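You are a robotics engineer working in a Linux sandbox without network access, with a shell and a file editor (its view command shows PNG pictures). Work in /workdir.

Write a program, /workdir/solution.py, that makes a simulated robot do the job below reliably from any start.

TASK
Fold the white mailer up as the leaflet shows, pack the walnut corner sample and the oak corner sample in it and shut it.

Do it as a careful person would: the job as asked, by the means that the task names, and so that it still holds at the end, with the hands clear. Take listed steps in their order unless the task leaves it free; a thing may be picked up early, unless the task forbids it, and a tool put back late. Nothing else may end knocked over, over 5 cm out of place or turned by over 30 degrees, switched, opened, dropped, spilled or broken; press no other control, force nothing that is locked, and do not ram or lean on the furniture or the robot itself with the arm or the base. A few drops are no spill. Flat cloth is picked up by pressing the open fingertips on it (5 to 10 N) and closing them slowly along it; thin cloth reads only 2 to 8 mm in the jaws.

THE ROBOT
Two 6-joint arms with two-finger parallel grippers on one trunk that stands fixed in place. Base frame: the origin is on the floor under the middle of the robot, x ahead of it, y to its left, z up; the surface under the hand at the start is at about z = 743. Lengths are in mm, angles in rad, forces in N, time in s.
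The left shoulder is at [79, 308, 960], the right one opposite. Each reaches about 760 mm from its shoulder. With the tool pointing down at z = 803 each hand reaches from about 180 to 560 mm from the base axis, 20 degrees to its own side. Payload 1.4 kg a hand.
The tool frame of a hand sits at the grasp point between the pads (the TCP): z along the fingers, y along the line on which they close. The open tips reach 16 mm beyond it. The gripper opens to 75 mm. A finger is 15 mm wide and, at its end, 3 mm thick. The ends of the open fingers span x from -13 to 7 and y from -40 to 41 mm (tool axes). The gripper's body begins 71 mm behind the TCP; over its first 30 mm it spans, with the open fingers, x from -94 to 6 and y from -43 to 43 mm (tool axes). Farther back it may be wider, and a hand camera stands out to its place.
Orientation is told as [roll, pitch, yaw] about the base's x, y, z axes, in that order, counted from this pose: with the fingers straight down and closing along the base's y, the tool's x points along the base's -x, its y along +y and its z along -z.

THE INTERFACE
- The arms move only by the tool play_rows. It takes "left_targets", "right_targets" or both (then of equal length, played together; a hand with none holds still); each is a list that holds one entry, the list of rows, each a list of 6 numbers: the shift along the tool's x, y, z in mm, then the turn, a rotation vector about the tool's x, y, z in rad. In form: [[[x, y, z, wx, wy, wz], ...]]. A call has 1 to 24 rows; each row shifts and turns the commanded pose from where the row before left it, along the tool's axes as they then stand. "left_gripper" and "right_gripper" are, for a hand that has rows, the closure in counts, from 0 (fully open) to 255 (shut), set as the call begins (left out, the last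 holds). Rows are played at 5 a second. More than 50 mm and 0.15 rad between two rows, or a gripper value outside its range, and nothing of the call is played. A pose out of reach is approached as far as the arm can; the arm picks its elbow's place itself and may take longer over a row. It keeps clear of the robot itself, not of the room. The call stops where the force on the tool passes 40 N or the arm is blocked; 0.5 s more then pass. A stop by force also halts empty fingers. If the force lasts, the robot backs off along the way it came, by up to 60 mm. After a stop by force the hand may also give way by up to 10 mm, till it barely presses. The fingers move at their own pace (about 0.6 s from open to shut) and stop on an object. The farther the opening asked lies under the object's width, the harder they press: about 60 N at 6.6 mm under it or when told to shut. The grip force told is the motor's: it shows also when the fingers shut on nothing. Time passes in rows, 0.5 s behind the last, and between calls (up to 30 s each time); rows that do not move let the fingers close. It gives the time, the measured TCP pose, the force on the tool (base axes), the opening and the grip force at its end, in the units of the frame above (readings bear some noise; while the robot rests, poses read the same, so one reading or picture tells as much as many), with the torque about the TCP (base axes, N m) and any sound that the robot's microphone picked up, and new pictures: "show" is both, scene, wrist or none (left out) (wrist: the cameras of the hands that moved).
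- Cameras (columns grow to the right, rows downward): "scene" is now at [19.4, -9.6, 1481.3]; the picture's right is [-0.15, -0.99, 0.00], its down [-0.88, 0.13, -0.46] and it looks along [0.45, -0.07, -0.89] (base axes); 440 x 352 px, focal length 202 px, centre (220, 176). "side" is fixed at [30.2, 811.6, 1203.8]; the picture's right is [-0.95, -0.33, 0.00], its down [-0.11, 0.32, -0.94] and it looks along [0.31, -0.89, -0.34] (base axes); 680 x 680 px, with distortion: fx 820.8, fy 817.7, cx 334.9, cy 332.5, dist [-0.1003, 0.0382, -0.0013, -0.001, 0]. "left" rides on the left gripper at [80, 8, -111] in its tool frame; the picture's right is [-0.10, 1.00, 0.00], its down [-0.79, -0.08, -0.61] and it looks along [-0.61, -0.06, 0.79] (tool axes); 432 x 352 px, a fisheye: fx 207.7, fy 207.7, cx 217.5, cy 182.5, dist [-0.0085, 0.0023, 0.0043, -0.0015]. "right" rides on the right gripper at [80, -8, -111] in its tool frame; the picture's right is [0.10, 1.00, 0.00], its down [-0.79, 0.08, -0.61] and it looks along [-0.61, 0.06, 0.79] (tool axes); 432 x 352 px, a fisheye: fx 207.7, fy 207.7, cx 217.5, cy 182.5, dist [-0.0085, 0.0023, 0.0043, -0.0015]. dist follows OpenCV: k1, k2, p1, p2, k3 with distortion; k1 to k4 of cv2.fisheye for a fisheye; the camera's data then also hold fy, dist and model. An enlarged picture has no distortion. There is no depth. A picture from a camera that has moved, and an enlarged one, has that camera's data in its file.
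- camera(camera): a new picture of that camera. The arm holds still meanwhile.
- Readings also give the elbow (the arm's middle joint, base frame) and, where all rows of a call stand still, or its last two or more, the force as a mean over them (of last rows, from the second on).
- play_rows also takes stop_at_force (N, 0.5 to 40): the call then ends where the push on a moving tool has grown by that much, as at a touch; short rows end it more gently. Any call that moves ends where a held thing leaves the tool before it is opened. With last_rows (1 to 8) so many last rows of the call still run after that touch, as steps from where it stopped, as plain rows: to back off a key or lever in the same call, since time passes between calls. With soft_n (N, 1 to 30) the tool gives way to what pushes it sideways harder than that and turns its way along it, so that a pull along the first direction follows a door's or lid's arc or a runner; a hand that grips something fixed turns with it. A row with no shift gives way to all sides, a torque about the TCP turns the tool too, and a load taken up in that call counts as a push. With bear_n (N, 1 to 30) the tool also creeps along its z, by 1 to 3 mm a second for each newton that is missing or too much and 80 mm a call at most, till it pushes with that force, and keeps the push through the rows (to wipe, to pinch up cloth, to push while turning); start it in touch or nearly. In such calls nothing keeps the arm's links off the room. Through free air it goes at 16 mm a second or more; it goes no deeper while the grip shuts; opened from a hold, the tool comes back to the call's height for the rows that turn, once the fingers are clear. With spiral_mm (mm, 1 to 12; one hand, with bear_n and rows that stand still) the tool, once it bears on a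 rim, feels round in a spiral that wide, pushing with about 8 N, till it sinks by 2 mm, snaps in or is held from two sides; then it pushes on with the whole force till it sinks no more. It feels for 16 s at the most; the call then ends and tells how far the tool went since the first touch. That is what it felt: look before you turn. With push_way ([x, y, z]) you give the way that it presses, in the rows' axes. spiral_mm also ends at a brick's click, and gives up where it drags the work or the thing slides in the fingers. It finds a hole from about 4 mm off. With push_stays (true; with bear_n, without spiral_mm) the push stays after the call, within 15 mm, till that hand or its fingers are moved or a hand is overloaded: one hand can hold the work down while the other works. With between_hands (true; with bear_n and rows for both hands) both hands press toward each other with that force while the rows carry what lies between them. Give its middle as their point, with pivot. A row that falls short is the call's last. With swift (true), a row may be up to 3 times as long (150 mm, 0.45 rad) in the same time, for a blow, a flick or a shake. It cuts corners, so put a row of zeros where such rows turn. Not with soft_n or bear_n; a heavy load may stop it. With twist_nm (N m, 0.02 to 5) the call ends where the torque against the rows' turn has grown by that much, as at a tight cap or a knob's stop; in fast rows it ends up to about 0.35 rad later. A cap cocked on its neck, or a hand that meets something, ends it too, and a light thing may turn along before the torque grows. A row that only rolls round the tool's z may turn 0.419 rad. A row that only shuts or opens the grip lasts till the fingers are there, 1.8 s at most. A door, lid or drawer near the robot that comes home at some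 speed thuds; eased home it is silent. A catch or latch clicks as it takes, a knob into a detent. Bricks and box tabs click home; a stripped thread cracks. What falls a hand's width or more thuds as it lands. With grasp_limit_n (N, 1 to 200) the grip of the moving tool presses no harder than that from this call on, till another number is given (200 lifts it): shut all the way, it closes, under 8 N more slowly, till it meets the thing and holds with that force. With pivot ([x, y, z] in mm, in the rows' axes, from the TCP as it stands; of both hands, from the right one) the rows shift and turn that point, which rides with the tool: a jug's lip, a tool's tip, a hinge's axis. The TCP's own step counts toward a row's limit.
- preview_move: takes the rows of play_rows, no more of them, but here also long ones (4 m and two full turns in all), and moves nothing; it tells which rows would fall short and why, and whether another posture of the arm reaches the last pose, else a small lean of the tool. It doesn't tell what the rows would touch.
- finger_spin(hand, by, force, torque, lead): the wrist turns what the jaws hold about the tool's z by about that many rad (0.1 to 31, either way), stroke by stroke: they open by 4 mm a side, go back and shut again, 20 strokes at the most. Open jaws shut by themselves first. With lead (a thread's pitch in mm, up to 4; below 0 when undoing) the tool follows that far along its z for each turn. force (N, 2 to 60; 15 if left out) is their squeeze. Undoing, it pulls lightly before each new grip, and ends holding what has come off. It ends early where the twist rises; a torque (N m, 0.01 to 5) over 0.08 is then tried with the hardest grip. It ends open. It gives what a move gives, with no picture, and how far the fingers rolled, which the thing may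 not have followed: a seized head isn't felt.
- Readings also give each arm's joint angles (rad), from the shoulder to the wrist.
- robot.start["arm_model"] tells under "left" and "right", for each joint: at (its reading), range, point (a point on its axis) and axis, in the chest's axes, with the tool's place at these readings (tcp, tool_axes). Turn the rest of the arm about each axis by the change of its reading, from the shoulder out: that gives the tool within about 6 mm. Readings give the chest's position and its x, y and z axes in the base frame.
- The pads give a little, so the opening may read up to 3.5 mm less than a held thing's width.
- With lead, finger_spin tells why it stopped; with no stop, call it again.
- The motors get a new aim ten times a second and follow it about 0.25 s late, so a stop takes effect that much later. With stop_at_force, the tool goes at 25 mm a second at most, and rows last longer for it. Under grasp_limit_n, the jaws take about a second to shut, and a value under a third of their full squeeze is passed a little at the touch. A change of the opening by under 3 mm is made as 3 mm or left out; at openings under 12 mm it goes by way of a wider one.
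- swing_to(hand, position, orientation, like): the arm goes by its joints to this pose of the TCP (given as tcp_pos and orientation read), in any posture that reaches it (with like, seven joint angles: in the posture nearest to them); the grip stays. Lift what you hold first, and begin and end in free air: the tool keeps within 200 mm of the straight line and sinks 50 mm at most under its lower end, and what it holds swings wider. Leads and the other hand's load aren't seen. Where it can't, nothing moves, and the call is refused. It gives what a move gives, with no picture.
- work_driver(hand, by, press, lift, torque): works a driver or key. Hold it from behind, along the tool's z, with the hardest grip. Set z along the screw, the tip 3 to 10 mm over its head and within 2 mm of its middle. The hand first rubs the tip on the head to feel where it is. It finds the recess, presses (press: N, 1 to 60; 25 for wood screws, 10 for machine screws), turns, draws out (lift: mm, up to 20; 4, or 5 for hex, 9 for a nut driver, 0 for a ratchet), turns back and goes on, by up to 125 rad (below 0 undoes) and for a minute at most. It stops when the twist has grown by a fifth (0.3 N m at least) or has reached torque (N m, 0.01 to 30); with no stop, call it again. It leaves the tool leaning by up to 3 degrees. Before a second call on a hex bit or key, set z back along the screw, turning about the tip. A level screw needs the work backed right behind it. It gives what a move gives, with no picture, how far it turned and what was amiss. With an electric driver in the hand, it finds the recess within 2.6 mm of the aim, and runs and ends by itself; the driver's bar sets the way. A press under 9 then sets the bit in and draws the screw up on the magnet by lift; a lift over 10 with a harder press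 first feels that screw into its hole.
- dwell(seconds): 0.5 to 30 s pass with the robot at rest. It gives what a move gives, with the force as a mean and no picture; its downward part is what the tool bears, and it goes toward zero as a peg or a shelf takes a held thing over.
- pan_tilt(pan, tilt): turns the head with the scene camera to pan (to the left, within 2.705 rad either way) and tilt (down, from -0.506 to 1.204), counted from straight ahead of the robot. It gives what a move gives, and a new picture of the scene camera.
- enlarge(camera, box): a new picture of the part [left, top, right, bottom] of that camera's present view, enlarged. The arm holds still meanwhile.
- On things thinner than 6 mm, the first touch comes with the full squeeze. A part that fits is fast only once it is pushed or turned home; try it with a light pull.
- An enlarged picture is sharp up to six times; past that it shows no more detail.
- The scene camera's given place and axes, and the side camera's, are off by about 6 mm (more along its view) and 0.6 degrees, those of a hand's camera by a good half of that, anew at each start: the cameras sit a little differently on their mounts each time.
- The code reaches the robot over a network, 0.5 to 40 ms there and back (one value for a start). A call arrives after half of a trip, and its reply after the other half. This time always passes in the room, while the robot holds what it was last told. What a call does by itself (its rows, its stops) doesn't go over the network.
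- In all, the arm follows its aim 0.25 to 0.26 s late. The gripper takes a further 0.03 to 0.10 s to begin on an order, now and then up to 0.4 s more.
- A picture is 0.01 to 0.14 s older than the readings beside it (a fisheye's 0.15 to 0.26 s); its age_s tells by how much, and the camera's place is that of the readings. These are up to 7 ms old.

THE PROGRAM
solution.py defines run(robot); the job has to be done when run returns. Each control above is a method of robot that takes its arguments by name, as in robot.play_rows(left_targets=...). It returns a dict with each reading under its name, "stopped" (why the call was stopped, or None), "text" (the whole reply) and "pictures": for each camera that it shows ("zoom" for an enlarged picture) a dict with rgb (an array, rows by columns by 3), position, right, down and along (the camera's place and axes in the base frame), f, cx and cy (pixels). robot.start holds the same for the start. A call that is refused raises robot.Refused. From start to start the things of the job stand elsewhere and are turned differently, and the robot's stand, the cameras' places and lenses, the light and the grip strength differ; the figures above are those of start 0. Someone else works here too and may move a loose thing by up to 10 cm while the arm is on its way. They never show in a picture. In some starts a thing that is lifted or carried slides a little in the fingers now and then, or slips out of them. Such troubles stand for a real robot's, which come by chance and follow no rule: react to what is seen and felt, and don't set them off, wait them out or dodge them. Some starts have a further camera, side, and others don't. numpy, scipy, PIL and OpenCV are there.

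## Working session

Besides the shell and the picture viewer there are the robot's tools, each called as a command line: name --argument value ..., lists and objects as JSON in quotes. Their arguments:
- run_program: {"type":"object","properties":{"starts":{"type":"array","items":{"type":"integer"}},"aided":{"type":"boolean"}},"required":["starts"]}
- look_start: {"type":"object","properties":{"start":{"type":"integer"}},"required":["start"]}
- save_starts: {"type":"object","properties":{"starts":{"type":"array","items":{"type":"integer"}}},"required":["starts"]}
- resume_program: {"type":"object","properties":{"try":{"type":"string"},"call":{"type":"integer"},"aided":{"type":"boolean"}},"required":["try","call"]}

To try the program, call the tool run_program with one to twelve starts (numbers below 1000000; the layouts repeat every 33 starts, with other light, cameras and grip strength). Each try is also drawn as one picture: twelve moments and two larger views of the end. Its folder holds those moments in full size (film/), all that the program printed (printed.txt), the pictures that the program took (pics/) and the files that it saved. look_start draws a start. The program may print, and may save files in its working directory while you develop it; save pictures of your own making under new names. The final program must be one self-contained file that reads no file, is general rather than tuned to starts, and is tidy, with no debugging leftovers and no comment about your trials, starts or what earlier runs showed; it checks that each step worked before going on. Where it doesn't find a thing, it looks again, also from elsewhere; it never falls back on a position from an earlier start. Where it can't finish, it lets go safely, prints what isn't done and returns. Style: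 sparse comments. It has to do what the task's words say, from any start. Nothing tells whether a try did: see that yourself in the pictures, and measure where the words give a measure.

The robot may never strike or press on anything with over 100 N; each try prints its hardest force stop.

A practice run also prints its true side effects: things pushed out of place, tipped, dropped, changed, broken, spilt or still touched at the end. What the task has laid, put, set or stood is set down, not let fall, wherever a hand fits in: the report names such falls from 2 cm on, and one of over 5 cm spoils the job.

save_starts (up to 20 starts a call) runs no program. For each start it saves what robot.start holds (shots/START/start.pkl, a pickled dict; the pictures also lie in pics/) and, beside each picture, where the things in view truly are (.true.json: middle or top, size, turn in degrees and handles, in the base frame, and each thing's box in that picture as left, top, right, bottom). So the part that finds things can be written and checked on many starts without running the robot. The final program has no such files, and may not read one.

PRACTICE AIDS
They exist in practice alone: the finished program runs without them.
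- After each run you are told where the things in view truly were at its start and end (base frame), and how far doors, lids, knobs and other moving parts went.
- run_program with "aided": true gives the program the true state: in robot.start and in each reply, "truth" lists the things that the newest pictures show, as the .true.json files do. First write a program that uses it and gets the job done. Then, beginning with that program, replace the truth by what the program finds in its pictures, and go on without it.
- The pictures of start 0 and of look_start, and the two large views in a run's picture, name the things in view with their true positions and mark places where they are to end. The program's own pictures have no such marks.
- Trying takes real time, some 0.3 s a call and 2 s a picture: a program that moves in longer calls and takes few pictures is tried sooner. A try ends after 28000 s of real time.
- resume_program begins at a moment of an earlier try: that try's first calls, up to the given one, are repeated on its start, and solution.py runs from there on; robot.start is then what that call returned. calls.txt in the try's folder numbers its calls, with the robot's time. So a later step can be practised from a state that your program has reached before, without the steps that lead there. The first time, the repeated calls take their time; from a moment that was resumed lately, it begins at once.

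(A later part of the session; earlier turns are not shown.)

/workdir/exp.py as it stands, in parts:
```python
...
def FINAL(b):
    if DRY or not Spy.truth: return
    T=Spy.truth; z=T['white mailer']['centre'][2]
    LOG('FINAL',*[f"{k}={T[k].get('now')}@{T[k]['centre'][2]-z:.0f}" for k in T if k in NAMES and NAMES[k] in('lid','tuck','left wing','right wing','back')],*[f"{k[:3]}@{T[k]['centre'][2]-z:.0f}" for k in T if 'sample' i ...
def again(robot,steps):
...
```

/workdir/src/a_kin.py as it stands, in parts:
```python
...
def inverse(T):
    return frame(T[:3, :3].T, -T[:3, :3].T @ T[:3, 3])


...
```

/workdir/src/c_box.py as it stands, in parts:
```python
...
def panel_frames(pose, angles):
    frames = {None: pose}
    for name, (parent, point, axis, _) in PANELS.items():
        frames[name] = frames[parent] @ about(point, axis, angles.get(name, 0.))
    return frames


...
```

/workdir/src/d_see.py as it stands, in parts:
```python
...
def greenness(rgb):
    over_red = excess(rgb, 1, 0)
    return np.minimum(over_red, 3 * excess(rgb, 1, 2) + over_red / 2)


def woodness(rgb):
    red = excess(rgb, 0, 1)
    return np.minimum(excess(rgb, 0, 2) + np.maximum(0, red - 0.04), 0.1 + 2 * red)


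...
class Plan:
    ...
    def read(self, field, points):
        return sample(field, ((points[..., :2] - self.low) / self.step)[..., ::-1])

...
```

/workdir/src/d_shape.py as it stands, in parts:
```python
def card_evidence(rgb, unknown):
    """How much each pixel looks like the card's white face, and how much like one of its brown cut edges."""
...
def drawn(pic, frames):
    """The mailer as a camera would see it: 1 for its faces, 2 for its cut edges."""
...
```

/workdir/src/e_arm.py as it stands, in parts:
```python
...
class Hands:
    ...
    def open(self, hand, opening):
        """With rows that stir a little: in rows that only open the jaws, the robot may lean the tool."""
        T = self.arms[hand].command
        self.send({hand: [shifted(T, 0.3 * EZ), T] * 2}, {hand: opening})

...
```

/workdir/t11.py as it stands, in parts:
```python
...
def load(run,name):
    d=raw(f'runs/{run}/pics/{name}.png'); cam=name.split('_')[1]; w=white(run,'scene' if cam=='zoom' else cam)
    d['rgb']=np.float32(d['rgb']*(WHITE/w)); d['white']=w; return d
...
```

```bash
cd /workdir && cat src/f_cell.py src/d_shape.py
```

```text
ROUND = np.array([unit(vec(*v)) for v in itertools.product((-1, 0, 1), repeat=3) if any(v)])
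SAMPLE_TOP = np.array([(x, y, 20.) for x in range(-40, 41, 8) for y in range(-40, 41, 8) if min(x, y) < -15])


def rectangle(low, high):
    return np.array([(low[0], low[1], 0), (high[0], low[1], 0), (high[0], high[1], 0), (low[0], high[1], 0)], float)


def apart(a, b):
    return np.linalg.norm(apply(a, SAMPLE_OUTLINE) - apply(b, SAMPLE_OUTLINE), axis=1).max()


class Bench(Hands):
    """The arms together with what the cameras have found."""

    def __init__(self, robot):
        super().__init__(robot)
        self.scene = robot.start['pictures']['scene']
        self.head_error = np.eye(4)
        self.whites = {}
        self.box = self.home = self.taken = None
        self.angles = {name: 0. for name in PANELS if name != 'base'}
        self.locked = set()
        self.plan = Plan()
        self.off_board = self.off_stand = self.off_fence = None
        self.fixtures = np.zeros((1, 3))
        self.samples, self.slots_filled = [], []
        self.middle_y = 0.

    @property
    def head(self):
        return camera_frame(self.scene) @ self.head_error

    def balanced(self, view, pic):
        white = self.whites.setdefault(view, white_of(pic['rgb']))
        return {**pic, 'rgb': np.float32(pic['rgb'] * (WHITE / white))}

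    def overview(self):
        self.scene = self.balanced('scene', self.robot.camera(camera='scene')['pictures']['scene'])
        return self.scene

    def close_up(self, points, margin=8):
        uv = to_pixels(self.scene, apply(inverse(self.head), points))
        h, w = self.scene['rgb'].shape[:2]
        middle = (uv.min(0) + uv.max(0)) / 2
        size = vec(w, h) * np.clip(((np.ptp(uv, axis=0) + 2 * margin) / (w, h)).max(), 1 / 6, 1)
        corner = np.clip(middle - size / 2, 0, vec(w, h) - size)
        reply = self.robot.enlarge(camera='scene', box=[int(round(v)) for v in (*corner, *(corner + size))])
        return self.balanced('scene', reply['pictures']['zoom'])

    def hand_view(self, hand):
        arm = self.arms[hand]
        pic = self.send({hand: [arm.command] * 3}, show='wrist')['pictures'][hand]
        if arm.mount is None:
            arm.mount = inverse(arm.raw) @ camera_frame(pic)
        return self.balanced(hand, pic)

    def hidden(self, pic, margin=8):
        """What the robot covers in a picture of the head camera."""
        mask, view = np.zeros(pic['rgb'].shape[:2], np.uint8), inverse(self.head)
        slab = np.array(list(itertools.product((0, SLAB[1][0]), (SLAB[0][1], SLAB[1][1]), (SLAB[1][2],), (0,))))
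        for part in [slab] + [part for arm in self.arms.values() for part in arm.parts()]:
            points = apply(view, part[:, :3])[:, None] + (part[:, 3] + margin)[:, None, None] * ROUND
            cv2.fillConvexPoly(mask, cv2.convexHull(np.int32(np.round(to_pixels(pic, points.reshape(-1, 3))))), 1)
        return mask > 0

    def cluttered(self, pic, camera):
        """Where a picture shows other ground than the bare mat."""
        rays = to_rays(pic, np.stack(np.indices(pic['rgb'].shape[:2])[::-1], -1)) @ camera[:3, :3].T
        ground = camera[:3, 3] + rays * (self.table - camera[2, 3]) / np.minimum(rays[..., 2:], -0.05)
        return (self.plan.read(self.off_stand, ground) < 10) | (self.plan.read(self.off_board, ground) > -8)

    def locked_creases(self):
        sides = [name for name in self.angles if name.split()[0] in self.locked and 'wing' not in name]
        return sides + ['front', 'back'] * (len(self.locked) == 2)

    def head_fit(self, pose, margin, fixed):
        pic = self.close_up(card_points(pose, self.angles), margin)
        return Fit(pic, self.head, self.hidden(pic, 10) | self.cluttered(pic, self.head), pose, self.angles, fixed)

    def check_place(self):
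        """While no hand holds it, someone else may move the mailer."""
        if not any(arm.push.any() for arm in self.arms.values()):
            fit = self.head_fit(self.box, 15, self.angles)
            shift = fit.shift()
            if np.abs(shift).max() > 10 and fit.agreement(shift) > fit.agreement(0 * shift) + 0.2:
                LOG('MOVED', shift, fit.agreement(shift), fit.agreement(0 * shift))
                raise Trouble('the mailer was moved')

    def look(self):
        """Finds the mailer's place and the angles of its creases with the head camera."""
        pose = self.box
        for attempt, margin in enumerate((6, 35, 6, 70, 6)):
            if attempt == 3:
                self.withdraw()
            found, angles, agreement = self.head_fit(pose, margin, self.locked_creases()).solve()
            if agreement > 0.5:
                if margin < 10 and span(pose, found) < 25:
                    self.box = found
                    self.angles.update({name: angle * (abs(angle) > 2.5) for name, angle in angles.items()})
                    return
                pose = found
        raise Trouble('the mailer does not look as it should')

    def look_from_side(self):
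        """From above, a lid that is ajar has the outline of a shut one."""
        arm = self.arms['left']
        arm.point = TIP
        self.travel('left', self.box @ frame(tool_axes(90, 65, 90), (0, 265, 195)), opening=0)
        whole = self.hand_view('left')
        pic = self.balanced('lid', self.robot.enlarge(camera='left', box=[108, 0, 324, 176])['pictures']['zoom'])
        camera = arm.camera @ inverse(camera_frame(whole)) @ camera_frame(pic)
        fixed = [name for name in self.angles if name not in ('lid', 'tuck')]
        _, angles, agreement = Fit(pic, camera, self.cluttered(pic, camera), self.box, self.angles, fixed).solve()
        if agreement > 0.6:
            self.angles.update(angles)

    def withdraw(self):
        self.load = NO_LOAD
        for hand, arm in self.arms.items():
            if span(arm.goal, self.rest_pose(hand)) > 40:
                with suppress(Trouble):
                    low = apply(arm.pose, TIP)[2] < self.table + 22
                    self.move({}, pushes={hand: NO_PUSH}, openings={hand: arm.opening + 12 if low else 75})
                    self.move({hand: shifted(backed(arm.goal, 18), 6 * EZ)}, 60)
                    self.open(hand, 75)
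                    self.move({hand: shifted(backed(arm.goal, 50), 10 * EZ)}, 80)
        for hand in 3 * list(SIDE):
            with suppress(Trouble):
                self.rest(hand)

    def rest_pose(self, hand):
        s, off = SIDE[hand], self.middle_y * SIDE[hand]
        x, y = (np.interp(off, (-80, 120), ends) for ends in ((260, 235), (385, 530)))
        return frame(tool_axes(25 * s, 12, 180 + 25 * s), (x, s * y, 985))

    def rest(self, *hands, ahead=0):
        for hand in hands or SIDE:
            T = shifted(self.rest_pose(hand), ahead * vec(1, -SIDE[hand], -0.3))
            if span(self.arms[hand].goal, T) > 5:
                self.arms[hand].point = TIP
                self.travel(hand, T)

    def obstacles(self):
        things = [self.fixtures] + [apply(pose, SAMPLE_TOP) for pose in self.samples]
        if self.box is not None:
            things.append(card_points(self.box, self.angles))
        return np.concatenate(things)

    def turn_head(self, pan):
        self.take(self.robot.pan_tilt(pan=pan, tilt=1.05))
        self.robot.dwell(seconds=0.5)

    def find_blank(self):
        """Finds the flat blank with the head camera; this also levels that camera and gives the board's height."""
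        for pan in (0., 0.3, -0.3):
            self.turn_head(pan)
            pose, share = match_blank(self.overview(), self.head, self.table)
            if share < 0.5:
                continue
            view, good = fit_rim([self.close_up(apply(pose, RIM))], inverse(self.head) @ pose, (16, 10, 5, 3))
            if good < 120:
                continue
            pose = self.head @ view
            parts = (RIM[:, 0] > 125, (RIM[:, 0] < 125) & (RIM[:, 1] > 0), (RIM[:, 0] < 125) & (RIM[:, 1] < 0))
            view, good = fit_rim([self.close_up(apply(pose, RIM[part]), 4) for part in parts], view, (5, 3, 3))
            pose = self.head @ view
            self.box = flat_pose(*pose[:3, 3], heading_of(pose))
            self.head_error = inverse(camera_frame(self.scene)) @ self.box @ inverse(view)
            self.table = self.box[2, 3] - HALF
            LOG('blank', self.box[:3, 3], heading_of(self.box), share, good)
            return
        raise Trouble('the flat mailer was not found')

    def blank_cover(self, pose):
        return self.plan.filled([apply(pose, panel[3]) for panel in PANELS.values()])

    def survey(self):
        """Finds the board, and the leaflet's stand that leans back on it."""
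        plan, pic, blank = self.plan, self.scene, self.blank_cover(self.box)
        seen = plan.laid(~self.hidden(pic, 15), pic, self.head, self.table) > 0.9
        green = plan.laid(greenness(cv2.GaussianBlur(pic['rgb'], (0, 0), 1)), pic, self.head, self.table) > 0.09
        green = cv2.morphologyEx(np.uint8(seen & green), cv2.MORPH_OPEN, np.ones((5, 5)))
        labels = cv2.connectedComponents(cv2.dilate(green | blank, np.ones((7, 7))))[1]
        board = (labels == np.median(labels[blank > 0])) & (green > 0)
        rim = plan.places[board & (plan.distance(board) > -6) & (plan.distance(~seen | blank) > 15)]
        turns = [turn(EZ * rad(a))[:2, :2] for a in range(-45, 45)]
        R = max(turns, key=lambda R: sum(np.sum(np.bincount(np.int32(v / 7 + 300)) ** 2) for v in (rim @ R).T))
        places = plan.places[board] @ R
        half = np.ptp(places, axis=0) / 2
        pose = flat_pose(*R @ (places.min(0) + half), self.table, heading_of(R))
        self.off_board = plan.distance(plan.filled([apply(pose, rectangle(-half, half))]))
        rest = seen & (green == 0) & (self.off_board < -15) & (plan.distance(blank) > 15)
        rest &= plan.laid(woodness(pic['rgb']), pic, self.head, self.table) < 0.12
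        disc = cv2.getStructuringElement(cv2.MORPH_ELLIPSE, (11, 11))
        stand = plan.places[cv2.morphologyEx(np.uint8(rest), cv2.MORPH_OPEN, disc) > 0]
        fence = [(half[0] + 40, y, z) for y in np.arange(-half[1], half[1], 15) for z in range(0, 400, 15)]
        fence += [(half[0] - 175 + x, s * (half[1] + 70), z)
                  for x in range(5, 175, 15) for z in range(0, 2 * x, 15) for s in (1, -1)]
        beside = [apply(pose, rectangle((half[0] - 175, s * (half[1] + 70)), (900, s * 1500))) for s in (1, -1)]
        self.off_fence = plan.distance(plan.filled(beside))
        outlines = []
        if len(stand):
            stand = apply(inverse(pose), np.c_[stand, np.full(len(stand), self.table)])
            ends = np.r_[stand[:, 1], np.sign(stand[:, 1].mean()) * half[1]]
            low, high = (np.percentile(stand[:, 0], 0.5) - 3, ends.min()), (half[0], ends.max())
            fence += [(low[0] + z / 2, y, z) for y in np.arange(high[1], low[1], -10) for z in range(0, 280, 10)]
            outlines = [apply(pose, rectangle(low, high))]
        self.off_stand, self.fixtures = plan.distance(plan.filled(outlines)), apply(pose, fence)

    def find_samples(self):
        """Finds both samples with the head camera, and with the hands' cameras where the arms hide them."""
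        views = ((None, 0), ('right', 0), ('left', 0), ('right', 100), ('left', 100), (None, 0))
        found = self.samples = []
        for locate, (hand, ahead) in itertools.product((self.lying_near, self.standing_near), views):
            if hand:
                self.rest(hand, ahead=ahead)
            pic = self.hand_view(hand) if hand else self.overview()
            camera = self.arms[hand].camera if hand else self.head
            evidence = self.plan.laid(wood_evidence(pic['rgb']), pic, camera, self.table + 12)
            evidence[self.off_board > 0] = -0.5
            tried = []
            for _ in range(3):
                known = self.plan.filled([apply(pose, SAMPLE_OUTLINE) for pose in found + tried])
                pose, score = self.plan.match(np.where(self.plan.distance(known) < 8, -1, evidence),
                                              [SAMPLE_OUTLINE], 15, 15, self.table)
                if score < 0.33:
                    break
                tried.append(pose)
                pose = locate(pic if hand else self.close_up(apply(pose, 1.8 * SAMPLE_OUTLINE)), camera, pose)
                if pose is not None and all(apart(pose, other) > 40 for other in found):
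                    found.append(pose)
                if len(found) == 2:
                    return
        raise Trouble('a sample was not found')

    def wood_near(self, pic, camera, near, radius):
        """Shaded card is tinted too, so wood is told from it by the limit that outlines a sample best."""
        plan, matches = Plan(apply(near, SAMPLE_OUTLINE.mean(0)), [radius + 72] * 2, 3.), []
        for limit in (0.12, 0.19, 0.26):
            evidence = wood_evidence(pic['rgb'], limit)
            laid = plan.laid(evidence, pic, camera, near[2, 3] + 12)
            matches.append((*plan.match(laid, [SAMPLE_OUTLINE], 12, 10, 0), evidence))
        best = max(score for _, score, _ in matches)
        return next(match for match in matches if match[1] > best - 0.06)

    def lying_near(self, pic, camera, near, radius=20, may_stand=True):
        pose, score, evidence = self.wood_near(pic, camera, near, radius)
        pose, share, pixels = fit_sample(evidence, pic, camera, shifted(pose, self.ground(pose) * EZ))
        LOG('sample', pose[:3, 3], heading_of(pose), score, share, pixels)
        if score < 0.5 or share < 0.65:
            return None
        upright = self.standing_near(pic, camera, near, share + 0.04, pixels) if may_stand and share < 0.9 else None
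        return pose if upright is None else upright

    def standing_near(self, pic, camera, near, least_share=0., least_pixels=0):
        """A sample that slipped out of the jaws may have landed on its edge."""
        plan = Plan(apply(near, SAMPLE_OUTLINE.mean(0)), (60, 60), 3.)
        evidence = self.wood_near(pic, camera, near, 20)[2]
        wood = plan.laid(evidence, pic, camera, near[2, 3] + 12) > 0
        weights = 1e-6 + wood * (self.plan.read(self.off_board, plan.places) < 0)
        ray = vec(*np.average(plan.places.reshape(-1, 2), 0, weights.ravel()), self.table + 12) - camera[:3, 3]
        x, y, _ = camera[:3, 3] + ray * (1 + 16 / ray[2])
        fits = [fit_sample(evidence, pic, camera, flat_pose(x, y, self.ground(near), heading), ON_EDGE)
                for heading in range(0, 360, 30)]
        pose, share, pixels = max(fits, key=lambda fit: fit[1] ** 2 * fit[2])
        LOG('standing', pose[:3, 3], heading_of(pose), share, pixels)
        return pose if share > max(0.8, least_share) and pixels > least_pixels else None

    def ground(self, sample_pose):
        frames, middle = panel_frames(self.box, self.angles), apply(inverse(self.box), sample_pose[None, :3, 3])
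        on_card = any(frames[name][2, 2] > 0.99 and inside(panel[3], middle)[0] for name, panel in PANELS.items())
        return self.table + 2 * HALF * on_card

    def calibration_poses(self, hand):
        s, things = SIDE[hand], cKDTree(self.fixtures)
        middle = apply(self.box, (40, 0, 0))
        middle[0] = np.clip(middle[0], 350, 430)
        way = deg(np.arctan2(middle[1] - 300 * s, middle[0] - 60))
        for dx, dy, z, roll, lean, toward in (
                (0, 120, 130, 0, 0, 0), (20, 140, 70, 85, 25, 90), (40, 40, 90, 70, 30, -90),
                (0, -60, 70, 60, 35, 180), (60, -20, 130, 0, 25, 180), (-40, -40, 70, 0, 0, 0),
                (-50, 20, 80, -60, 30, -90), (20, 0, 110, -85, 35, 150), (-20, 110, 70, -70, 10, 0),
                (50, 90, 80, -10, 30, 110)):
            T = frame(tool_axes(way + s * roll, lean, way + s * toward), middle + vec(dx, s * dy, z))
            nearer = (shifted(T, d * unit(vec(330, 200 * s, T[2, 3]) - T[:3, 3])) for d in range(0, 200, 10))
            free = (P for P in nearer if self.room(hand, P, 0) > 8 and not self.crowding(hand, [P], 0, things))
            yield from itertools.islice(free, 1)

    def calibrate(self, hand):
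        arm, views = self.arms[hand], []
        for T in list(self.calibration_poses(hand)):
            self.travel(hand, T, opening=0)
            pic = self.hand_view(hand)
            view, good = fit_rim([pic], inverse(arm.camera) @ self.box, (30, 25, 15, 8, 4, 3)[2 * bool(views):])
            if good > 60:
                views.append((arm.links, self.box @ inverse(view)))
                if len(views) in (1, 3):
                    arm.calibrate(views)
        misses = arm.calibrate(views) if views else np.zeros(0)
        LOG('cal', hand, misses, arm.errors)
        self.rest(hand)
        return (misses < 3.5).sum() >= 6


def card_evidence(rgb, unknown):
    """How much each pixel looks like the card's white face, and how much like one of its brown cut edges."""
    rgb = cv2.GaussianBlur(rgb, (0, 0), 0.8)
    brown = (rgb[..., 0] - rgb[..., 2]) / (rgb[..., 0] + rgb[..., 2] + 100)
    line = np.clip(cv2.morphologyEx(brown, cv2.MORPH_TOPHAT, np.ones((9, 9))) / 0.06 - 0.3, 0, 1.5)
    tint = np.maximum(greenness(rgb) / 0.085, cv2.morphologyEx(woodness(rgb), cv2.MORPH_OPEN, np.ones((5, 5))) / 0.15)
    face = np.minimum(np.clip(3 - 3 * tint, -1, 1), np.clip(rgb.max(-1) / (0.1 * WHITE) - 3, 0.3, 1) * ~unknown)
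    return face, (line - 0.2) * ~unknown


def cut_edges(outline):
    ends = np.stack([outline, np.roll(outline, -1, 0)], 1)
    normals = np.array([np.cross(EZ, unit(b - a)) for a, b in ends])
    cut = ~np.any([inside(panel[3], ends.mean(1) + 0.5 * normals) for panel in PANELS.values()], 0)
    return ends[cut], normals[cut]


CUT_EDGES = {name: cut_edges(panel[3]) for name, panel in PANELS.items()}
EDGE_INDEX = np.array([list(PANELS).index(name) for name in EDGE_PANEL])


def drawn(pic, frames):
    """The mailer as a camera would see it: 1 for its faces, 2 for its cut edges."""
    def nearness(name):
        return name != 'base', -np.linalg.norm(apply(frames[name], PANELS[name][3].mean(0)))

    image = np.zeros(pic['rgb'].shape[:2], np.uint8)
    for name in sorted(PANELS, key=nearness):
        T, outline, (ends, normals) = frames[name], PANELS[name][3], CUT_EDGES[name]
        eye = -T[:3, 3] @ T[:3, :3]
        facing = normals @ unit(eye - outline[0]) > 0.55
        points = np.r_[outline + np.sign(eye[2]) * HALF * EZ, ends[facing].reshape(-1, 3)]
        uv = np.int32(16 * to_pixels(pic, apply(T, points)))
        cv2.fillPoly(image, [uv[:len(outline)]], 1, shift=4)
        cv2.polylines(image, uv[len(outline):].reshape(-1, 2, 2), False, 2, shift=4)
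    return image


class Fit:
    """Fits the partly folded mailer to a picture; x holds the changes of its place, heading and loose creases."""

    def __init__(self, pic, camera, unknown, pose, angles, fixed):
        self.pic, self.view, self.pose, self.angles = pic, inverse(camera), pose, angles
        self.face, self.line = card_evidence(pic['rgb'], unknown)
        self.wide_line = self.line + 2 * cv2.GaussianBlur(self.line, (0, 0), 2)
        self.names = [name for name in angles if name not in fixed and 'top' not in name]
        self.stiffness = vec(0.2, 0.2, 0.4, *(2 if angles[name] == 0 else 0.2 for name in self.names))
        ranges = [vec(-1.5 if PANELS[name][0] == 'base' else -25, 91 if name == 'lid' else 140) - angles[name]
                  for name in self.names]
        self.limits = np.array([(-500, 500)] * 3 + ranges).T

    def state(self, x):
        bent = {name: self.angles[name] + by for name, by in zip(self.names, x[3:])}
        return self.pose @ flat_pose(x[0], x[1], 0, x[2]), {**self.angles, **bent}

    def frames(self, x):
        pose, angles = self.state(x)
        return panel_frames(self.view @ pose, angles)

    def score(self, x):
        image, strain = drawn(self.pic, self.frames(x)), np.log1p((x * self.stiffness) ** 2).sum()
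        return self.face[image > 0].sum() + 2 * self.wide_line[image > 1].sum() - 12 * strain

    def edges(self, x, offset=0.):
        frames = self.frames(x)
        T = np.array([frames[name] for name in PANELS])[EDGE_INDEX]
        return to_pixels(self.pic, np.einsum('nij,nj->ni', T[:, :3, :3], EDGE_POINT + offset) + T[:, :3, 3])

    def matches(self, x, reach):
        """For each edge point its normal in the picture, how far along that the edge is seen, and whether it is."""
        image, uv = drawn(self.pic, self.frames(x)), self.edges(x)
        n = (self.edges(x, np.cross(EZ, EDGE_NORMAL)) - uv)[:, ::-1] * (-1, 1)
        n /= np.linalg.norm(n, axis=1, keepdims=True) + 1e-9
        ahead, behind = (sample(np.float32(image), uv + d * n) > 0.1 for d in (4, -4))
        n[ahead] *= -1
        offsets, n1 = np.arange(-reach, reach + 0.1, 0.5), n[:, None]
        q, near = uv[:, None] + offsets[:, None] * n1, 1 - 0.3 * np.abs(offsets) / reach
        within, without, beyond = (sample(self.face, q + d * n1) for d in (-1, 1, 3))
        at_step, step = peak((within - without) * (beyond < -0.5) * near, offsets)
        at_line, line = peak(sample(self.line, q) * near, offsets)
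        is_line = (sample(cv2.dilate(np.float32(image > 1), np.ones((3, 3))), uv) > 0.9) & (line > 0.25)
        thickness = np.abs(np.sum((self.edges(x, HALF * EZ) - uv) * n, 1)) + 0.7
        seen = (is_line | (ahead != behind) & (step > 0.7)) & in_picture(self.pic, uv)
        return n, np.where(is_line, at_line, at_step - thickness), seen

    def refine(self, x, reaches=(14, 10, 6, 4, 3)):
        for reach in reaches:
            (n, misses, seen), uv = self.matches(x, reach), self.edges(x)
            slopes = np.array([np.sum((self.edges(x + way) - uv) * n, 1) for way in np.eye(len(x))]).T
            A, wanted = np.r_[slopes[seen], np.diag(self.stiffness)], np.r_[misses[seen], -x * self.stiffness]
            step = 0 * x
            for scale in np.linspace(reach, reach / 4, 6):
                weights = 1 / np.hypot(1, (A @ step - wanted) / np.r_[np.full(seen.sum(), scale), np.full(len(x), 6)])
                step = lsq_linear(A * weights[:, None], wanted * weights, self.limits - x, 'bvls').x
            x = x + np.clip(step, -12, 12)
        return x

    def variants(self, x, name):
        """One crease at quite other angles; the lid takes the tuck flap through its range with it."""
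        choices = {name: (self.angles[name], *range(0, 91 if name == 'lid' else 121, 6))}
        if name == 'lid' and 'back' not in self.names:
            choices['tuck'] = range(0, 121, 20)
        places = [3 + self.names.index(name) for name in choices]
        for angles in itertools.product(*choices.values()):
            other = x.copy()
            other[places] = vec(*angles) - [self.angles[name] for name in choices]
            if np.abs(other - x).max() > 7:
                yield other

    def search(self, x):
        x = self.refine(x)
        for name in 2 * self.names:
            x = max(x, self.refine(max(self.variants(x, name), key=self.score), (10, 5, 3)), key=self.score)
        return self.refine(x, (4, 3))

    def agreement(self, x):
        card = np.uint8(drawn(self.pic, self.frames(x)) > 0)
        border = (self.face * (2. * card - 1))[cv2.morphologyEx(card, cv2.MORPH_GRADIENT, np.ones((17, 17))) > 0]
        return border.sum() / (np.abs(border).sum() + 100)

    def shift(self):
        return climb(self.score, 0 * self.stiffness, np.eye(len(self.stiffness))[:3] * [[16], [16], [6]], 3)

    def solve(self):
        x = self.search(0 * self.stiffness)
        if self.agreement(x) < 0.8 or np.abs(x[:3]).max() > 10:
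            x = max(x, self.search(self.shift()), key=self.score)
        return *self.state(x), self.agreement(x)
```

```bash
cd /workdir && ls runs/160_start361 | tail -n +48; ls runs/160_start361/pics | tail -30; cat off.py; grep -h "wing=[0-9]* !.wing=-" runs/15*_start*/log.txt runs/160*/log.txt | head -40
```

```text
fit_0202.pkl
fit_0219.pkl
fit_0235.pkl
fit_0242.pkl
fit_0259.pkl
fit_0261.pkl
fit_0277.pkl
fit_0286.pkl
fit_0303.pkl
fit_0312.pkl
fit_0320.pkl
fit_0330.pkl
fit_0333.pkl
fit_0349.pkl
fit_0360.pkl
fit_0376.pkl
fit_0390.pkl
fit_0396.pkl
fit_0408.pkl
fit_0414.pkl
fit_0450.pkl
fit_0476.pkl
fit_0501.pkl
fit_0517.pkl
fit_0520.pkl
fit_0555.pkl
fit_0586.pkl
fit_0589.pkl
fit_0618.pkl
fit_0645.pkl
fit_0674.pkl
fit_0685.pkl
fit_0697.pkl
fit_0725.pkl
fit_0728.pkl
lags.pkl
log.txt
pics
printed.txt
solution.py
701_zoom.json
701_zoom.png
702_zoom.json
702_zoom.png
705_zoom.json
705_zoom.png
709_left.json
709_left.png
716_zoom.json
716_zoom.png
728_zoom.json
728_zoom.png
729_scene.json
729_scene.png
730_zoom.json
730_zoom.png
731_zoom.json
731_zoom.png
733_zoom.json
733_zoom.png
739_zoom.json
739_zoom.png
751_zoom.json
751_zoom.png
780_zoom.json
780_zoom.png
783_left.json
783_left.png
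784_zoom.json
784_zoom.png
# offline bench: python3 -i / exec(open('off.py').read())
import glob,os
_src=''.join(open(f).read() for f in sorted(glob.glob('/workdir/src/[a-y]_*.py')))+open('/workdir/dev.py').read().replace("open('log.txt','w')","__import__('sys').stdout")+open('/workdir/lib0.py').read()
exec(compile(_src,'src','exec'))
class _R: start={}; Refused=Exception
b=start(_R()); b.box=flat_pose(400,0,b.box[2,3],0)
for a in b.arms.values(): a.opening=0
[501] look (-0,-0,0) q85 Lwing=89 !Lwing=-2
[555] look (8,8,1) q71 Lwing=90 !Lwing=-2
[674] look (-0,-0,0) q72 Lwing=89 !Lwing=-2
```

```bash
cd /workdir && cat dev.py lib0.py | head -150; python3 - <<'E'
import pickle,numpy as np,cv2
ims=[]
for t in ('0476','0501','0555','0589','0674','0685','0725','0728'):
    d=pickle.load(open(f'runs/160_start361/fit_{t}.pkl','rb'))
    print(t,type(d), [type(x) for x in d] if not isinstance(d,dict) else d.keys())
E
```

```text
import pickle, traceback
np.set_printoptions(suppress=True,precision=1,linewidth=200)
_LOGF=open('log.txt','w')
def LOG(*a):
    print(f'[{Spy.n}]',*[round(float(x),2) if isinstance(x,(float,np.floating)) else x for x in a],file=_LOGF,flush=True)
class Spy:
    n=0; truth={}; shots=[]
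    def __init__(s,robot): s._r=robot; s.start=robot.start; s.Refused=robot.Refused; s.note(robot.start)
    def note(s,r):
        for t in r.get('truth') or []: Spy.truth[t['name'].replace('white mailer ','')]=dict(t,n=Spy.n)
    def __getattr__(s,k):
        f=getattr(s._r,k)
        def g(**a):
            Spy.n+=1; r=f(**a); s.note(r)
            if r.get('stopped'): LOG('STOPPED',r['stopped'][:70],r['left_force'],r['right_force'])
            if k=='play_rows':
                for l in r['text'].split('\n'):
                    if not l.startswith(('time','left_','right_','chest','head','stops so far','stopped in','left joints','right joints')) and l.strip(): LOG('TEXT',l[:220])
            return r
        return g
def CHECK(b,name):
    d={k:v for k,v in b.__dict__.items() if k!='robot'}
    pickle.dump((Spy.n,d),open(f'ck_{name}.pkl','wb')); LOG('CHECKPOINT',name)
def RESUME(robot,cls,path):
    n,d=pickle.load(open('/workdir/runs/'+path,'rb')); b=cls.__new__(cls); b.__dict__.update(d); b.robot=robot; Spy.n=n; b.plan=Plan()
    for k,v in dict(astray=set(),samples=[],slots_filled=[],fixtures=np.zeros((1,3)),whites={},middle_y=0).items(): b.__dict__.setdefault(k,v)
    for h,a in list(b.arms.items()):
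        x=Arm.__new__(Arm); x.__dict__.update(a); x.squeeze=0; b.arms[h]=x
    return b
def CHECK(b,name):
    d={k:v for k,v in b.__dict__.items() if k not in('robot','plan')}; d['scene']={**b.scene,'rgb':np.zeros((352,440,0))}; d['arms']={h:a.__dict__ for h,a in b.arms.items()}
    pickle.dump((Spy.n,d),open(f'ck_{name}.pkl','wb'))
    if isinstance(name,str): LOG('CHECKPOINT',name)
def SNAP(b,label,cam='side',at=(20,0,50),half=210):
    from PIL import Image, ImageDraw
    n0=Spy.n
    if cam=='side':
        if not hasattr(b,'side'): b.side=b.robot.start['pictures'].get('side')
        c=b.side
        if c is None: cam='scene'
    if cam=='side':
        d=apply(b.box,at)-c['position']; z=d@c['along']; u=c['cx']+c['f']*(d@c['right'])/z; v=c['cy']+c['f']*(d@c['down'])/z; r=half*c['f']/z
        u=np.clip(u,r,680-r); v=np.clip(v,.8*r,680-.8*r)
        p=b.robot.enlarge(camera='side',box=[int(u-r),int(v-.8*r),int(u+r),int(v+.8*r)])['pictures']['zoom']
    elif cam=='scene': p=b.close_up(apply(b.box,np.array(at)+np.array([[-.7,-1,0],[.7,1,0]])*half*.8),0)
    elif half<100:
        pic=b.robot.camera(camera=cam)['pictures'][cam] if not hasattr(b,'w'+cam) else getattr(b,'w'+cam); setattr(b,'w'+cam,pic)
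        u,v=to_pixels(pic,apply(inverse(b.arms[cam].mount),b.arms[cam].point)); r=half*1.4; u=np.clip(u,r,432-r); v=np.clip(v,.8*r,352-.8*r)
        p=b.robot.enlarge(camera=cam,box=[int(u-r),int(v-.8*r),int(u+r),int(v+.8*r)])['pictures']['zoom']
    else: p=b.robot.camera(camera=cam)['pictures'][cam]
    im=Image.fromarray(np.uint8(np.clip(p['rgb'],0,255))).resize((480,384),Image.LANCZOS); ImageDraw.Draw(im).text((3,3),f'{Spy.n} {label}',fill=(255,255,0),font_size=16,stroke_width=1,stroke_fill=(0,0,0))
    im.save(f'snap_{Spy.n:04d}.jpg',quality=88); CHECK(b,Spy.n)
    T={k:t for k,t in Spy.truth.items() if t['n']>n0}
    short=lambda k:k.replace('left ','L').replace('right ','R').replace(' wall','').replace('wall ','').replace('front ear','fe').replace('back ear','be').replace('lid wing','wing').replace(' flap','')
    m=T.get('white mailer')
    LOG('SNAP',label) if label[0].isdigit() else LOG('SNAP',label,*([m['centre'],m['yaw']+90,'tilt',m['tilt']] if m else []),' '.join(f"{short(k)}={t['now']:.0f}" for k,t in sorted(T.items()) if 'now' in t and abs(t['now'])>.5))
def TIPS(b,h): a=b.arms[h]; I=inverse(b.box); return apply(I@a.pose,TIP),apply(I@a.goal,TIP),I[:3,:3]@a.force
def ANG(b,at=(0,0,20)):
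    n0=Spy.n; b.close_up(apply(b.box,np.array(at)+np.array([[-.7,-1,0],[.7,1,0]])*60),0)
    T={k:t for k,t in Spy.truth.items() if t['n']>n0}
    short=lambda k:k.replace('left ','L').replace('right ','R').replace(' wall','').replace('wall ','').replace('front ear','fe').replace('back ear','be').replace('lid wing','wing').replace(' flap','')
    m=T.get('white mailer')
    return (f"({m['centre'][0]:.0f},{m['centre'][1]:.0f},{m['yaw']+90:.0f}) t{m['tilt']} " if m else '')+' '.join(f"{short(k)}={t['now']:.0f}" for k,t in sorted(T.items()) if 'now' in t and abs(t['now'])>.5)
NAMES={'front wall':'front','back wall':'back','lid':'lid','tuck flap':'tuck'}
for _s in SIDE: NAMES.update({f'{_s} {a}':f'{_s} {c}' for a,c in [('front ear','front ear'),('back ear','back ear'),('outer wall','outer'),('wall top','top'),('inner wall','inner'),('lid wing','wing')]})
def TRUE(b,at=(0,0,20)):
    s=ANG(b,at)
    for k,t in Spy.truth.items():
        if k in NAMES: b.angles[NAMES[k]]=t['now']
    return s
DRY=False
HEIGHT=63.
def wrap(a): return (a+180)%360-180
import sys
L,R='left','right'
def tip(b,h): a=b.arms[h]; return apply(inverse(b.box)@a.pose,a.point),b.box[:3,:3].T@a.force
def TRACK(b):
    b.overview(); T=Spy.truth; m=T['white mailer']; n=m['n']; A,B=[vec(0,0)],[m['centre'][:2]]
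    for k,t in T.items():
        if k in NAMES and t['n']>=n-1: b.angles[NAMES[k]]=t['now']
    F=panel_frames(np.eye(4),b.angles)
    for k,p in (('front wall',(-66.5,0)),('back wall',(66.5,0)),('left outer wall',(0,108.2)),('right outer wall',(0,-108.2)),('lid',(129.5,0)),('left wall top',(0,171.4)),('right wall top',(0,-171.4))):
        if k in T and T[k]['n']==n: A.append(apply(F[NAMES[k]],(*p,0))[:2]); B.append(T[k]['pivot'][:2])
    A,B=np.array(A),np.array(B)
    x=least_squares(lambda x:np.r_[(apply(flat_pose(x[0],x[1],0,x[2]),np.c_[A,0*A[:,0]])[:,:2]-B).ravel(),x[2]-m['yaw']-90],[*m['centre'][:2],m['yaw']+90]).x
    T=flat_pose(x[0],x[1],0,x[2])
    if not hasattr(b,'t0'): b.t0=b.box@inverse(T)
    b.box=b.t0@T
def why(b,h,T,op=0):
    B=b.arms[h].balls(T,op); j,m=b.arms[h].joints_for(T)
    return '%4.0f %4.0f %4.0f'%(200*m,min(99,(slab_distance(B[:,:3])-B[:,3]).min()),min(99,(B[:,2]-B[:,3]).min()-b.table))
def cloud(op):
    P=[]
    for l in np.arange(0,80,5.):
        th=np.interp(l,(0,30,75),(2.3,7.5,28)); x0=np.interp(l,(0,55),(-7,-57))
        P+=[(x,s*(op/2+y),16-l,0 if l<38 else 1) for x in np.linspace(x0,6,2+int(l/10)) for y in (0,th) for s in (1,-1)]
    P+=[(x,y,z,2) for x in np.linspace(-94,6,12) for y in np.linspace(-43,43,10) for z in (-71,-86)]
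    P+=[(-44+31*np.cos(a),31*np.sin(a),z,3) for a in np.arange(0,6.28,.3) for z in np.arange(-95,-200,-10)]
    P+=[(x,0,-115,4) for x in range(-10,80,6)]+[(87+x,y,-115+z,4) for x in (-14,0,14) for y in (-22,-11,0,11,22) for z in (-14,0,14)]
    P=np.array(P,float); return P[:,:3],P[:,3].astype(int)
def card_distance(F,name,pts):
    q=apply(inverse(F[name]),pts); O=PANELS[name][3]; a=O[:,:2]; d=np.roll(a,-1,0)-a
    t=np.clip(((q[:,None,:2]-a)*d).sum(2)/(d*d).sum(1),0,1); e=np.linalg.norm(q[:,None,:2]-a-t[...,None]*d,axis=2).min(1)
    return np.hypot(np.where(inside(O,q),0,e),q[:,2])-HALF
def touch(b,h,T,op=0,box=None,lim=8,**ang):
    F=panel_frames(b.box if box is None else box,{**b.angles,**{k.replace('_',' '):v for k,v in ang.items()}}); P,k=cloud(op); P=apply(T,P); out=[]
    B=b.arms[h].balls(T,op)[-7:]
    for n in PANELS:
        d=card_distance(F,n,P)
        out+=[f"{w}/{n}:{d[k==i].min():.0f}" for i,w in enumerate(('tip','fing','palm','neck','cam')) if d[k==i].min()<lim]
        d=(card_distance(F,n,B[:,:3])-B[:,3]).min()
        if d<lim: out.append(f'arm/{n}:{d:.0f}')
    return ' '.join(out).replace('left ','L').replace('right ','R')
def start(robot,ck='006_start22/ck_cal.pkl'):
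    b=RESUME(Spy(robot),Job,ck)
    if ck.startswith('006'):
        for a in b.arms.values(): a.way,a.friction=np.zeros(6),np.array([STICTION,STICTION])
    b.load=NO_LOAD; b.home=b.home if getattr(b,'home',None) is not None else b.box if b.angles.get('right inner') else None; k=getattr(b,'locked',{})
    if isinstance(k,dict): b.locked={h for h in k if k[h]}
    for a in b.arms.values():
        if len(a.errors)==18: a.errors=np.r_[a.errors,-UNDOING@a.errors[9:12],0]
    b.angles={**{k:0. for k in PANELS if k!="base"},**b.angles}
    return b
def LOOKED(b,pic,camera,unknown,pose,found,angles,q):
    short=lambda k:k.replace('left ','L').replace('right ','R').replace('front ear','fe').replace('back ear','be')
    fresh={NAMES[k]:t['now'] for k,t in Spy.truth.items() if k in NAMES and t['n']>=Spy.n-1}; m=Spy.truth.get('white mailer',{})
    pickle.dump(dict(pic={**pic,'rgb':np.uint8(np.clip(pic['rgb'],0,255))},camera=camera,unknown=unknown,prior=(pose,dict(b.angles)),found=(found,angles),fresh=fresh,locked=b.locked_creases(),stage=getattr(b,'stage','')),open(f'fit_{Spy.n:04d}.pkl','wb'))
    D=inverse(pose)@found
    LOG('look',f"({D[0,3]:.0f},{D[1,3]:.0f},{heading_of(D):.0f}) q{100*q:.0f}",*([f"TILT{m['tilt']}"] if m.get('tilt',0)>1 else []),*[f'{short(k)}={v:.0f}' for k,v in angles.items() if abs(v-b.angles[k])>2.5],*[f'!{short(k)}={v:.0f}' for k,v in fresh.items() if abs(v-angles[k])>6])
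_init,_solve=Fit.__init__,Fit.solve
def _spy_init(f,pic,camera,unknown,*a): f.args=(pic,camera,unknown); _init(f,pic,camera,unknown,*a)
def _spy_solve(f):
    r=_solve(f)
    if hasattr(Spy,'b'): LOOKED(Spy.b,*f.args,f.pose,*r)
    return r
Fit.__init__,Fit.solve=_spy_init,_spy_solve
_check=Bench.check_place
Bench.check_place=lambda b:DRY or _check(b)
_look=Bench.look
def _spy_look(b):
    Spy.b=b
    if not DRY: _look(b); CHECK(b,Spy.n)
Bench.look=_spy_look
_side=Bench.look_from_side
def _spy_side(b):
    Spy.b=b
    if not DRY: _side(b); CHECK(b,Spy.n)
Bench.look_from_side=_spy_side
VERBOSE=False
def SEE(b,h,label,at=(0,0,30)):
0476 <class 'dict'> dict_keys(['pic', 'camera', 'unknown', 'prior', 'found', 'fresh', 'locked', 'stage'])
0501 <class 'dict'> dict_keys(['pic', 'camera', 'unknown', 'prior', 'found', 'fresh', 'locked', 'stage'])
0555 <class 'dict'> dict_keys(['pic', 'camera', 'unknown', 'prior', 'found', 'fresh', 'locked', 'stage'])
0589 <class 'dict'> dict_keys(['pic', 'camera', 'unknown', 'prior', 'found', 'fresh', 'locked', 'stage'])
0674 <class 'dict'> dict_keys(['pic', 'camera', 'unknown', 'prior', 'found', 'fresh', 'locked', 'stage'])
0685 <class 'dict'> dict_keys(['pic', 'camera', 'unknown', 'prior', 'found', 'fresh', 'locked', 'stage'])
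0725 <class 'dict'> dict_keys(['pic', 'camera', 'unknown', 'prior', 'found', 'fresh', 'locked', 'stage'])
0728 <class 'dict'> dict_keys(['pic', 'camera', 'unknown', 'prior', 'found', 'fresh', 'locked', 'stage'])
```

```bash
cd /workdir && cat > t16.py <<'E'
exec(open('off.py').read())
import pickle
ims=[]
for t in ('0476','0501','0555','0589','0674','0685','0725','0728'):
    d=pickle.load(open(f'runs/160_start361/fit_{t}.pkl','rb'))
    im=d['pic']['rgb'].copy()
    pose,ang=d['found']
    dr=drawn(d['pic'],panel_frames(inverse(d['camera'])@pose,ang))
    e=cv2.morphologyEx(np.uint8(dr>0),cv2.MORPH_GRADIENT,np.ones((2,2)))>0
    im[d['unknown']]=(im[d['unknown']]*0.6+np.array([0,0,90])).astype(np.uint8)
    im[e]=(255,0,0)
    im=cv2.resize(im,(440,352)); cv2.putText(im,t+' Lw=%.0f'%ang['left wing'],(5,20),0,0.6,(255,255,0),2)
    ims.append(im)
cv2.imwrite('m.png',np.vstack([np.hstack(ims[:4]),np.hstack(ims[4:])])[...,::-1])
E
python3 t16.py
```

```text
(no output)
```

View /workdir/m.png

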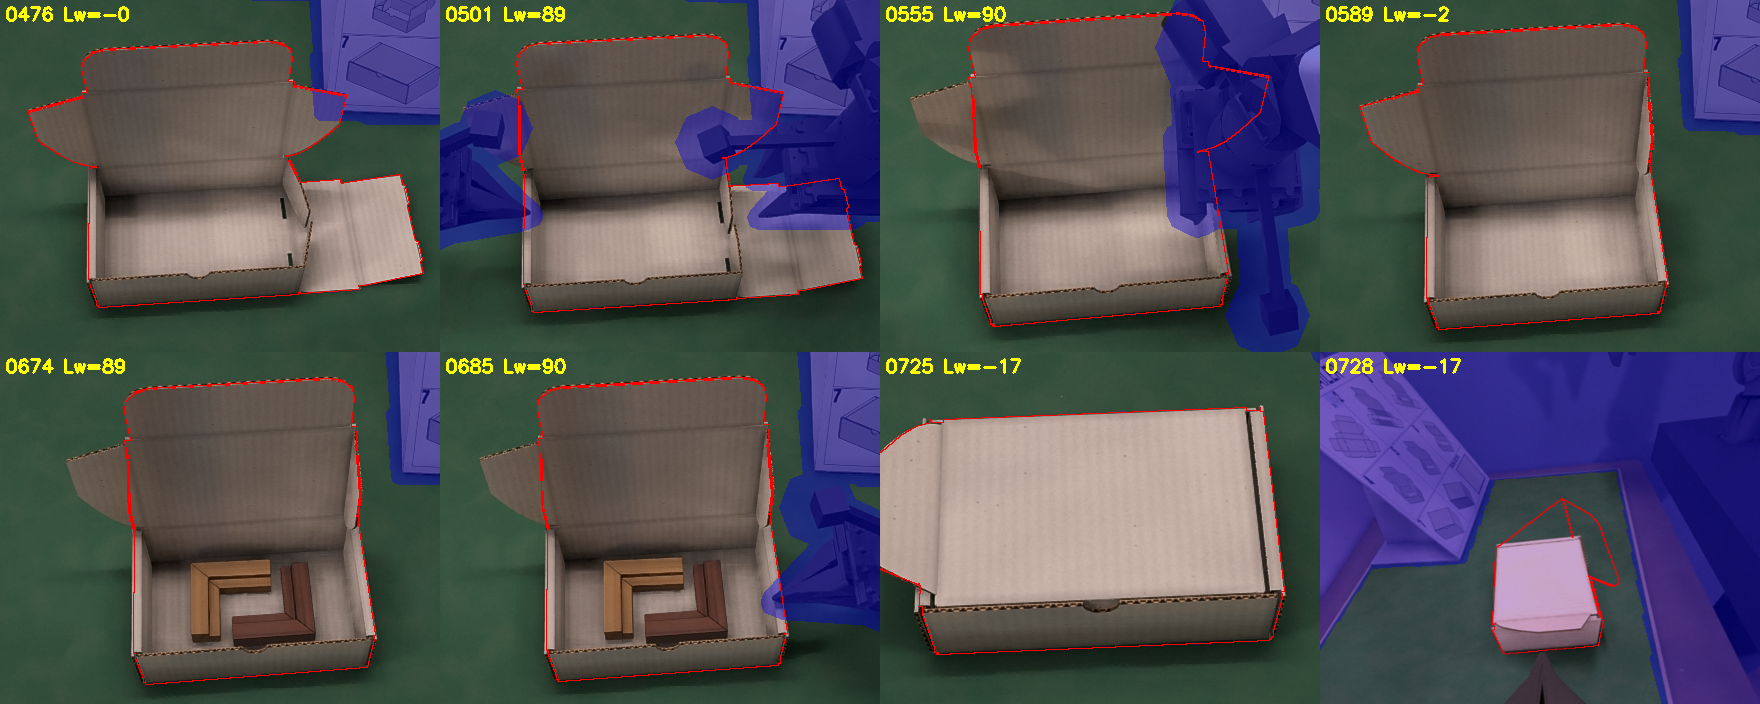

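```bash
cd /workdir && grep -n "def white_of" -A22 src/d_see.py; grep -n "def greenness" -A4 src/*.py; grep -n "def woodness" -A4 src/*.py; grep -n "^WHITE" src/*.py; cat > t17.py <<'E'
exec(open('off.py').read())
import pickle
ims=[];ims2=[]
for t in ('0476','0555','0674','0728'):
    d=pickle.load(open(f'runs/160_start361/fit_{t}.pkl','rb'))
    rgb=np.float32(d['pic']['rgb'])
    f,l=card_evidence(rgb,d['unknown'])
    print(t,rgb.shape)
    ims.append(cv2.resize(np.uint8(np.clip(128+120*f,0,255)),(440,352))); ims2.append(cv2.resize(np.uint8(np.clip(60+120*l,0,255)),(440,352)))
    if t=='0674':
        s=rgb.shape[1]/440
        for (u,v) in ((100,125),(230,120),(230,55),(160,270),(230,315),(50,250)):
            c=rgb[int(v*s)-3:int(v*s)+3,int(u*s)-3:int(u*s)+3].reshape(-1,3).mean(0); print((u,v),c,greenness(c[None,None]),float(greenness(c[None,None])),float(woodness(c[None,None])))
cv2.imwrite('m.png',np.vstack([np.hstack(ims),np.hstack(ims2)]))
E
python3 t17.py
```

```text
8:def white_of(rgb):
9-    """Where the card is overexposed, the robot's own grey at the picture's foot gives its hue."""
10-    rgb = cv2.GaussianBlur(rgb, (0, 0), 1.5)
11-    low = rgb.min(-1)
12-    white, grey = np.median(rgb[low >= np.percentile(low, 94)], 0), np.median(rgb[-70:-27, 155:280], (0, 1))
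13-    clipped = white > 247
14-    if np.ptp(grey) < 0.4 * grey.mean():
15-        scale = (white / grey).max() if clipped.all() else (white / grey)[~clipped].mean()
16-        white = np.where(clipped, np.maximum(white, scale * grey), white)
17-    return white
18-
19-
20-def excess(rgb, a, b):
21-    return (rgb[..., a] - rgb[..., b]) / (rgb[..., a] + rgb[..., b] + 10)
22-
23-
24-def greenness(rgb):
25-    over_red = excess(rgb, 1, 0)
26-    return np.minimum(over_red, 3 * excess(rgb, 1, 2) + over_red / 2)
27-
28-
29-def woodness(rgb):
30-    red = excess(rgb, 0, 1)
src/d_see.py:24:def greenness(rgb):
src/d_see.py-25-    over_red = excess(rgb, 1, 0)
src/d_see.py-26-    return np.minimum(over_red, 3 * excess(rgb, 1, 2) + over_red / 2)
src/d_see.py-27-
src/d_see.py-28-
src/d_see.py:29:def woodness(rgb):
src/d_see.py-30-    red = excess(rgb, 0, 1)
src/d_see.py-31-    return np.minimum(excess(rgb, 0, 2) + np.maximum(0, red - 0.04), 0.1 + 2 * red)
src/d_see.py-32-
src/d_see.py-33-
src/d_see.py:1:WHITE = 200.
0476 (352, 440, 3)
0555 (352, 440, 3)
0674 (352, 440, 3)
(100, 125) [99.2 86.3 75.7] [[-0.1]] -0.06634464859962463 0.1535409390926361
(230, 120) [96.6 84.9 77.1] [[-0.1]] -0.060922566801309586 0.12675869464874268
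(230, 55) [97.5 86.  78.1] [[-0.1]] -0.059144407510757446 0.12363540381193161
(160, 270) [123.3 106.9  98.2] [[-0.1]] -0.06820811331272125 0.13652046024799347
(230, 315) [72.2 67.7 58.9] [[-0.]] -0.030392896384000778 0.09427276998758316
(50, 250) [57.6 84.4 64.5] [[0.2]] 0.1762557029724121 -0.2525114119052887
0728 (432, 432, 3)/workdir/t17.py:13: DeprecationWarning: Conversion of an array with ndim > 0 to a scalar is deprecated, and will error in future. Ensure you extract a single element from your array before performing this operation. (Deprecated NumPy 1.25.)
  c=rgb[int(v*s)-3:int(v*s)+3,int(u*s)-3:int(u*s)+3].reshape(-1,3).mean(0); print((u,v),c,greenness(c[None,None]),float(greenness(c[None,None])),float(woodness(c[None,None])))
```

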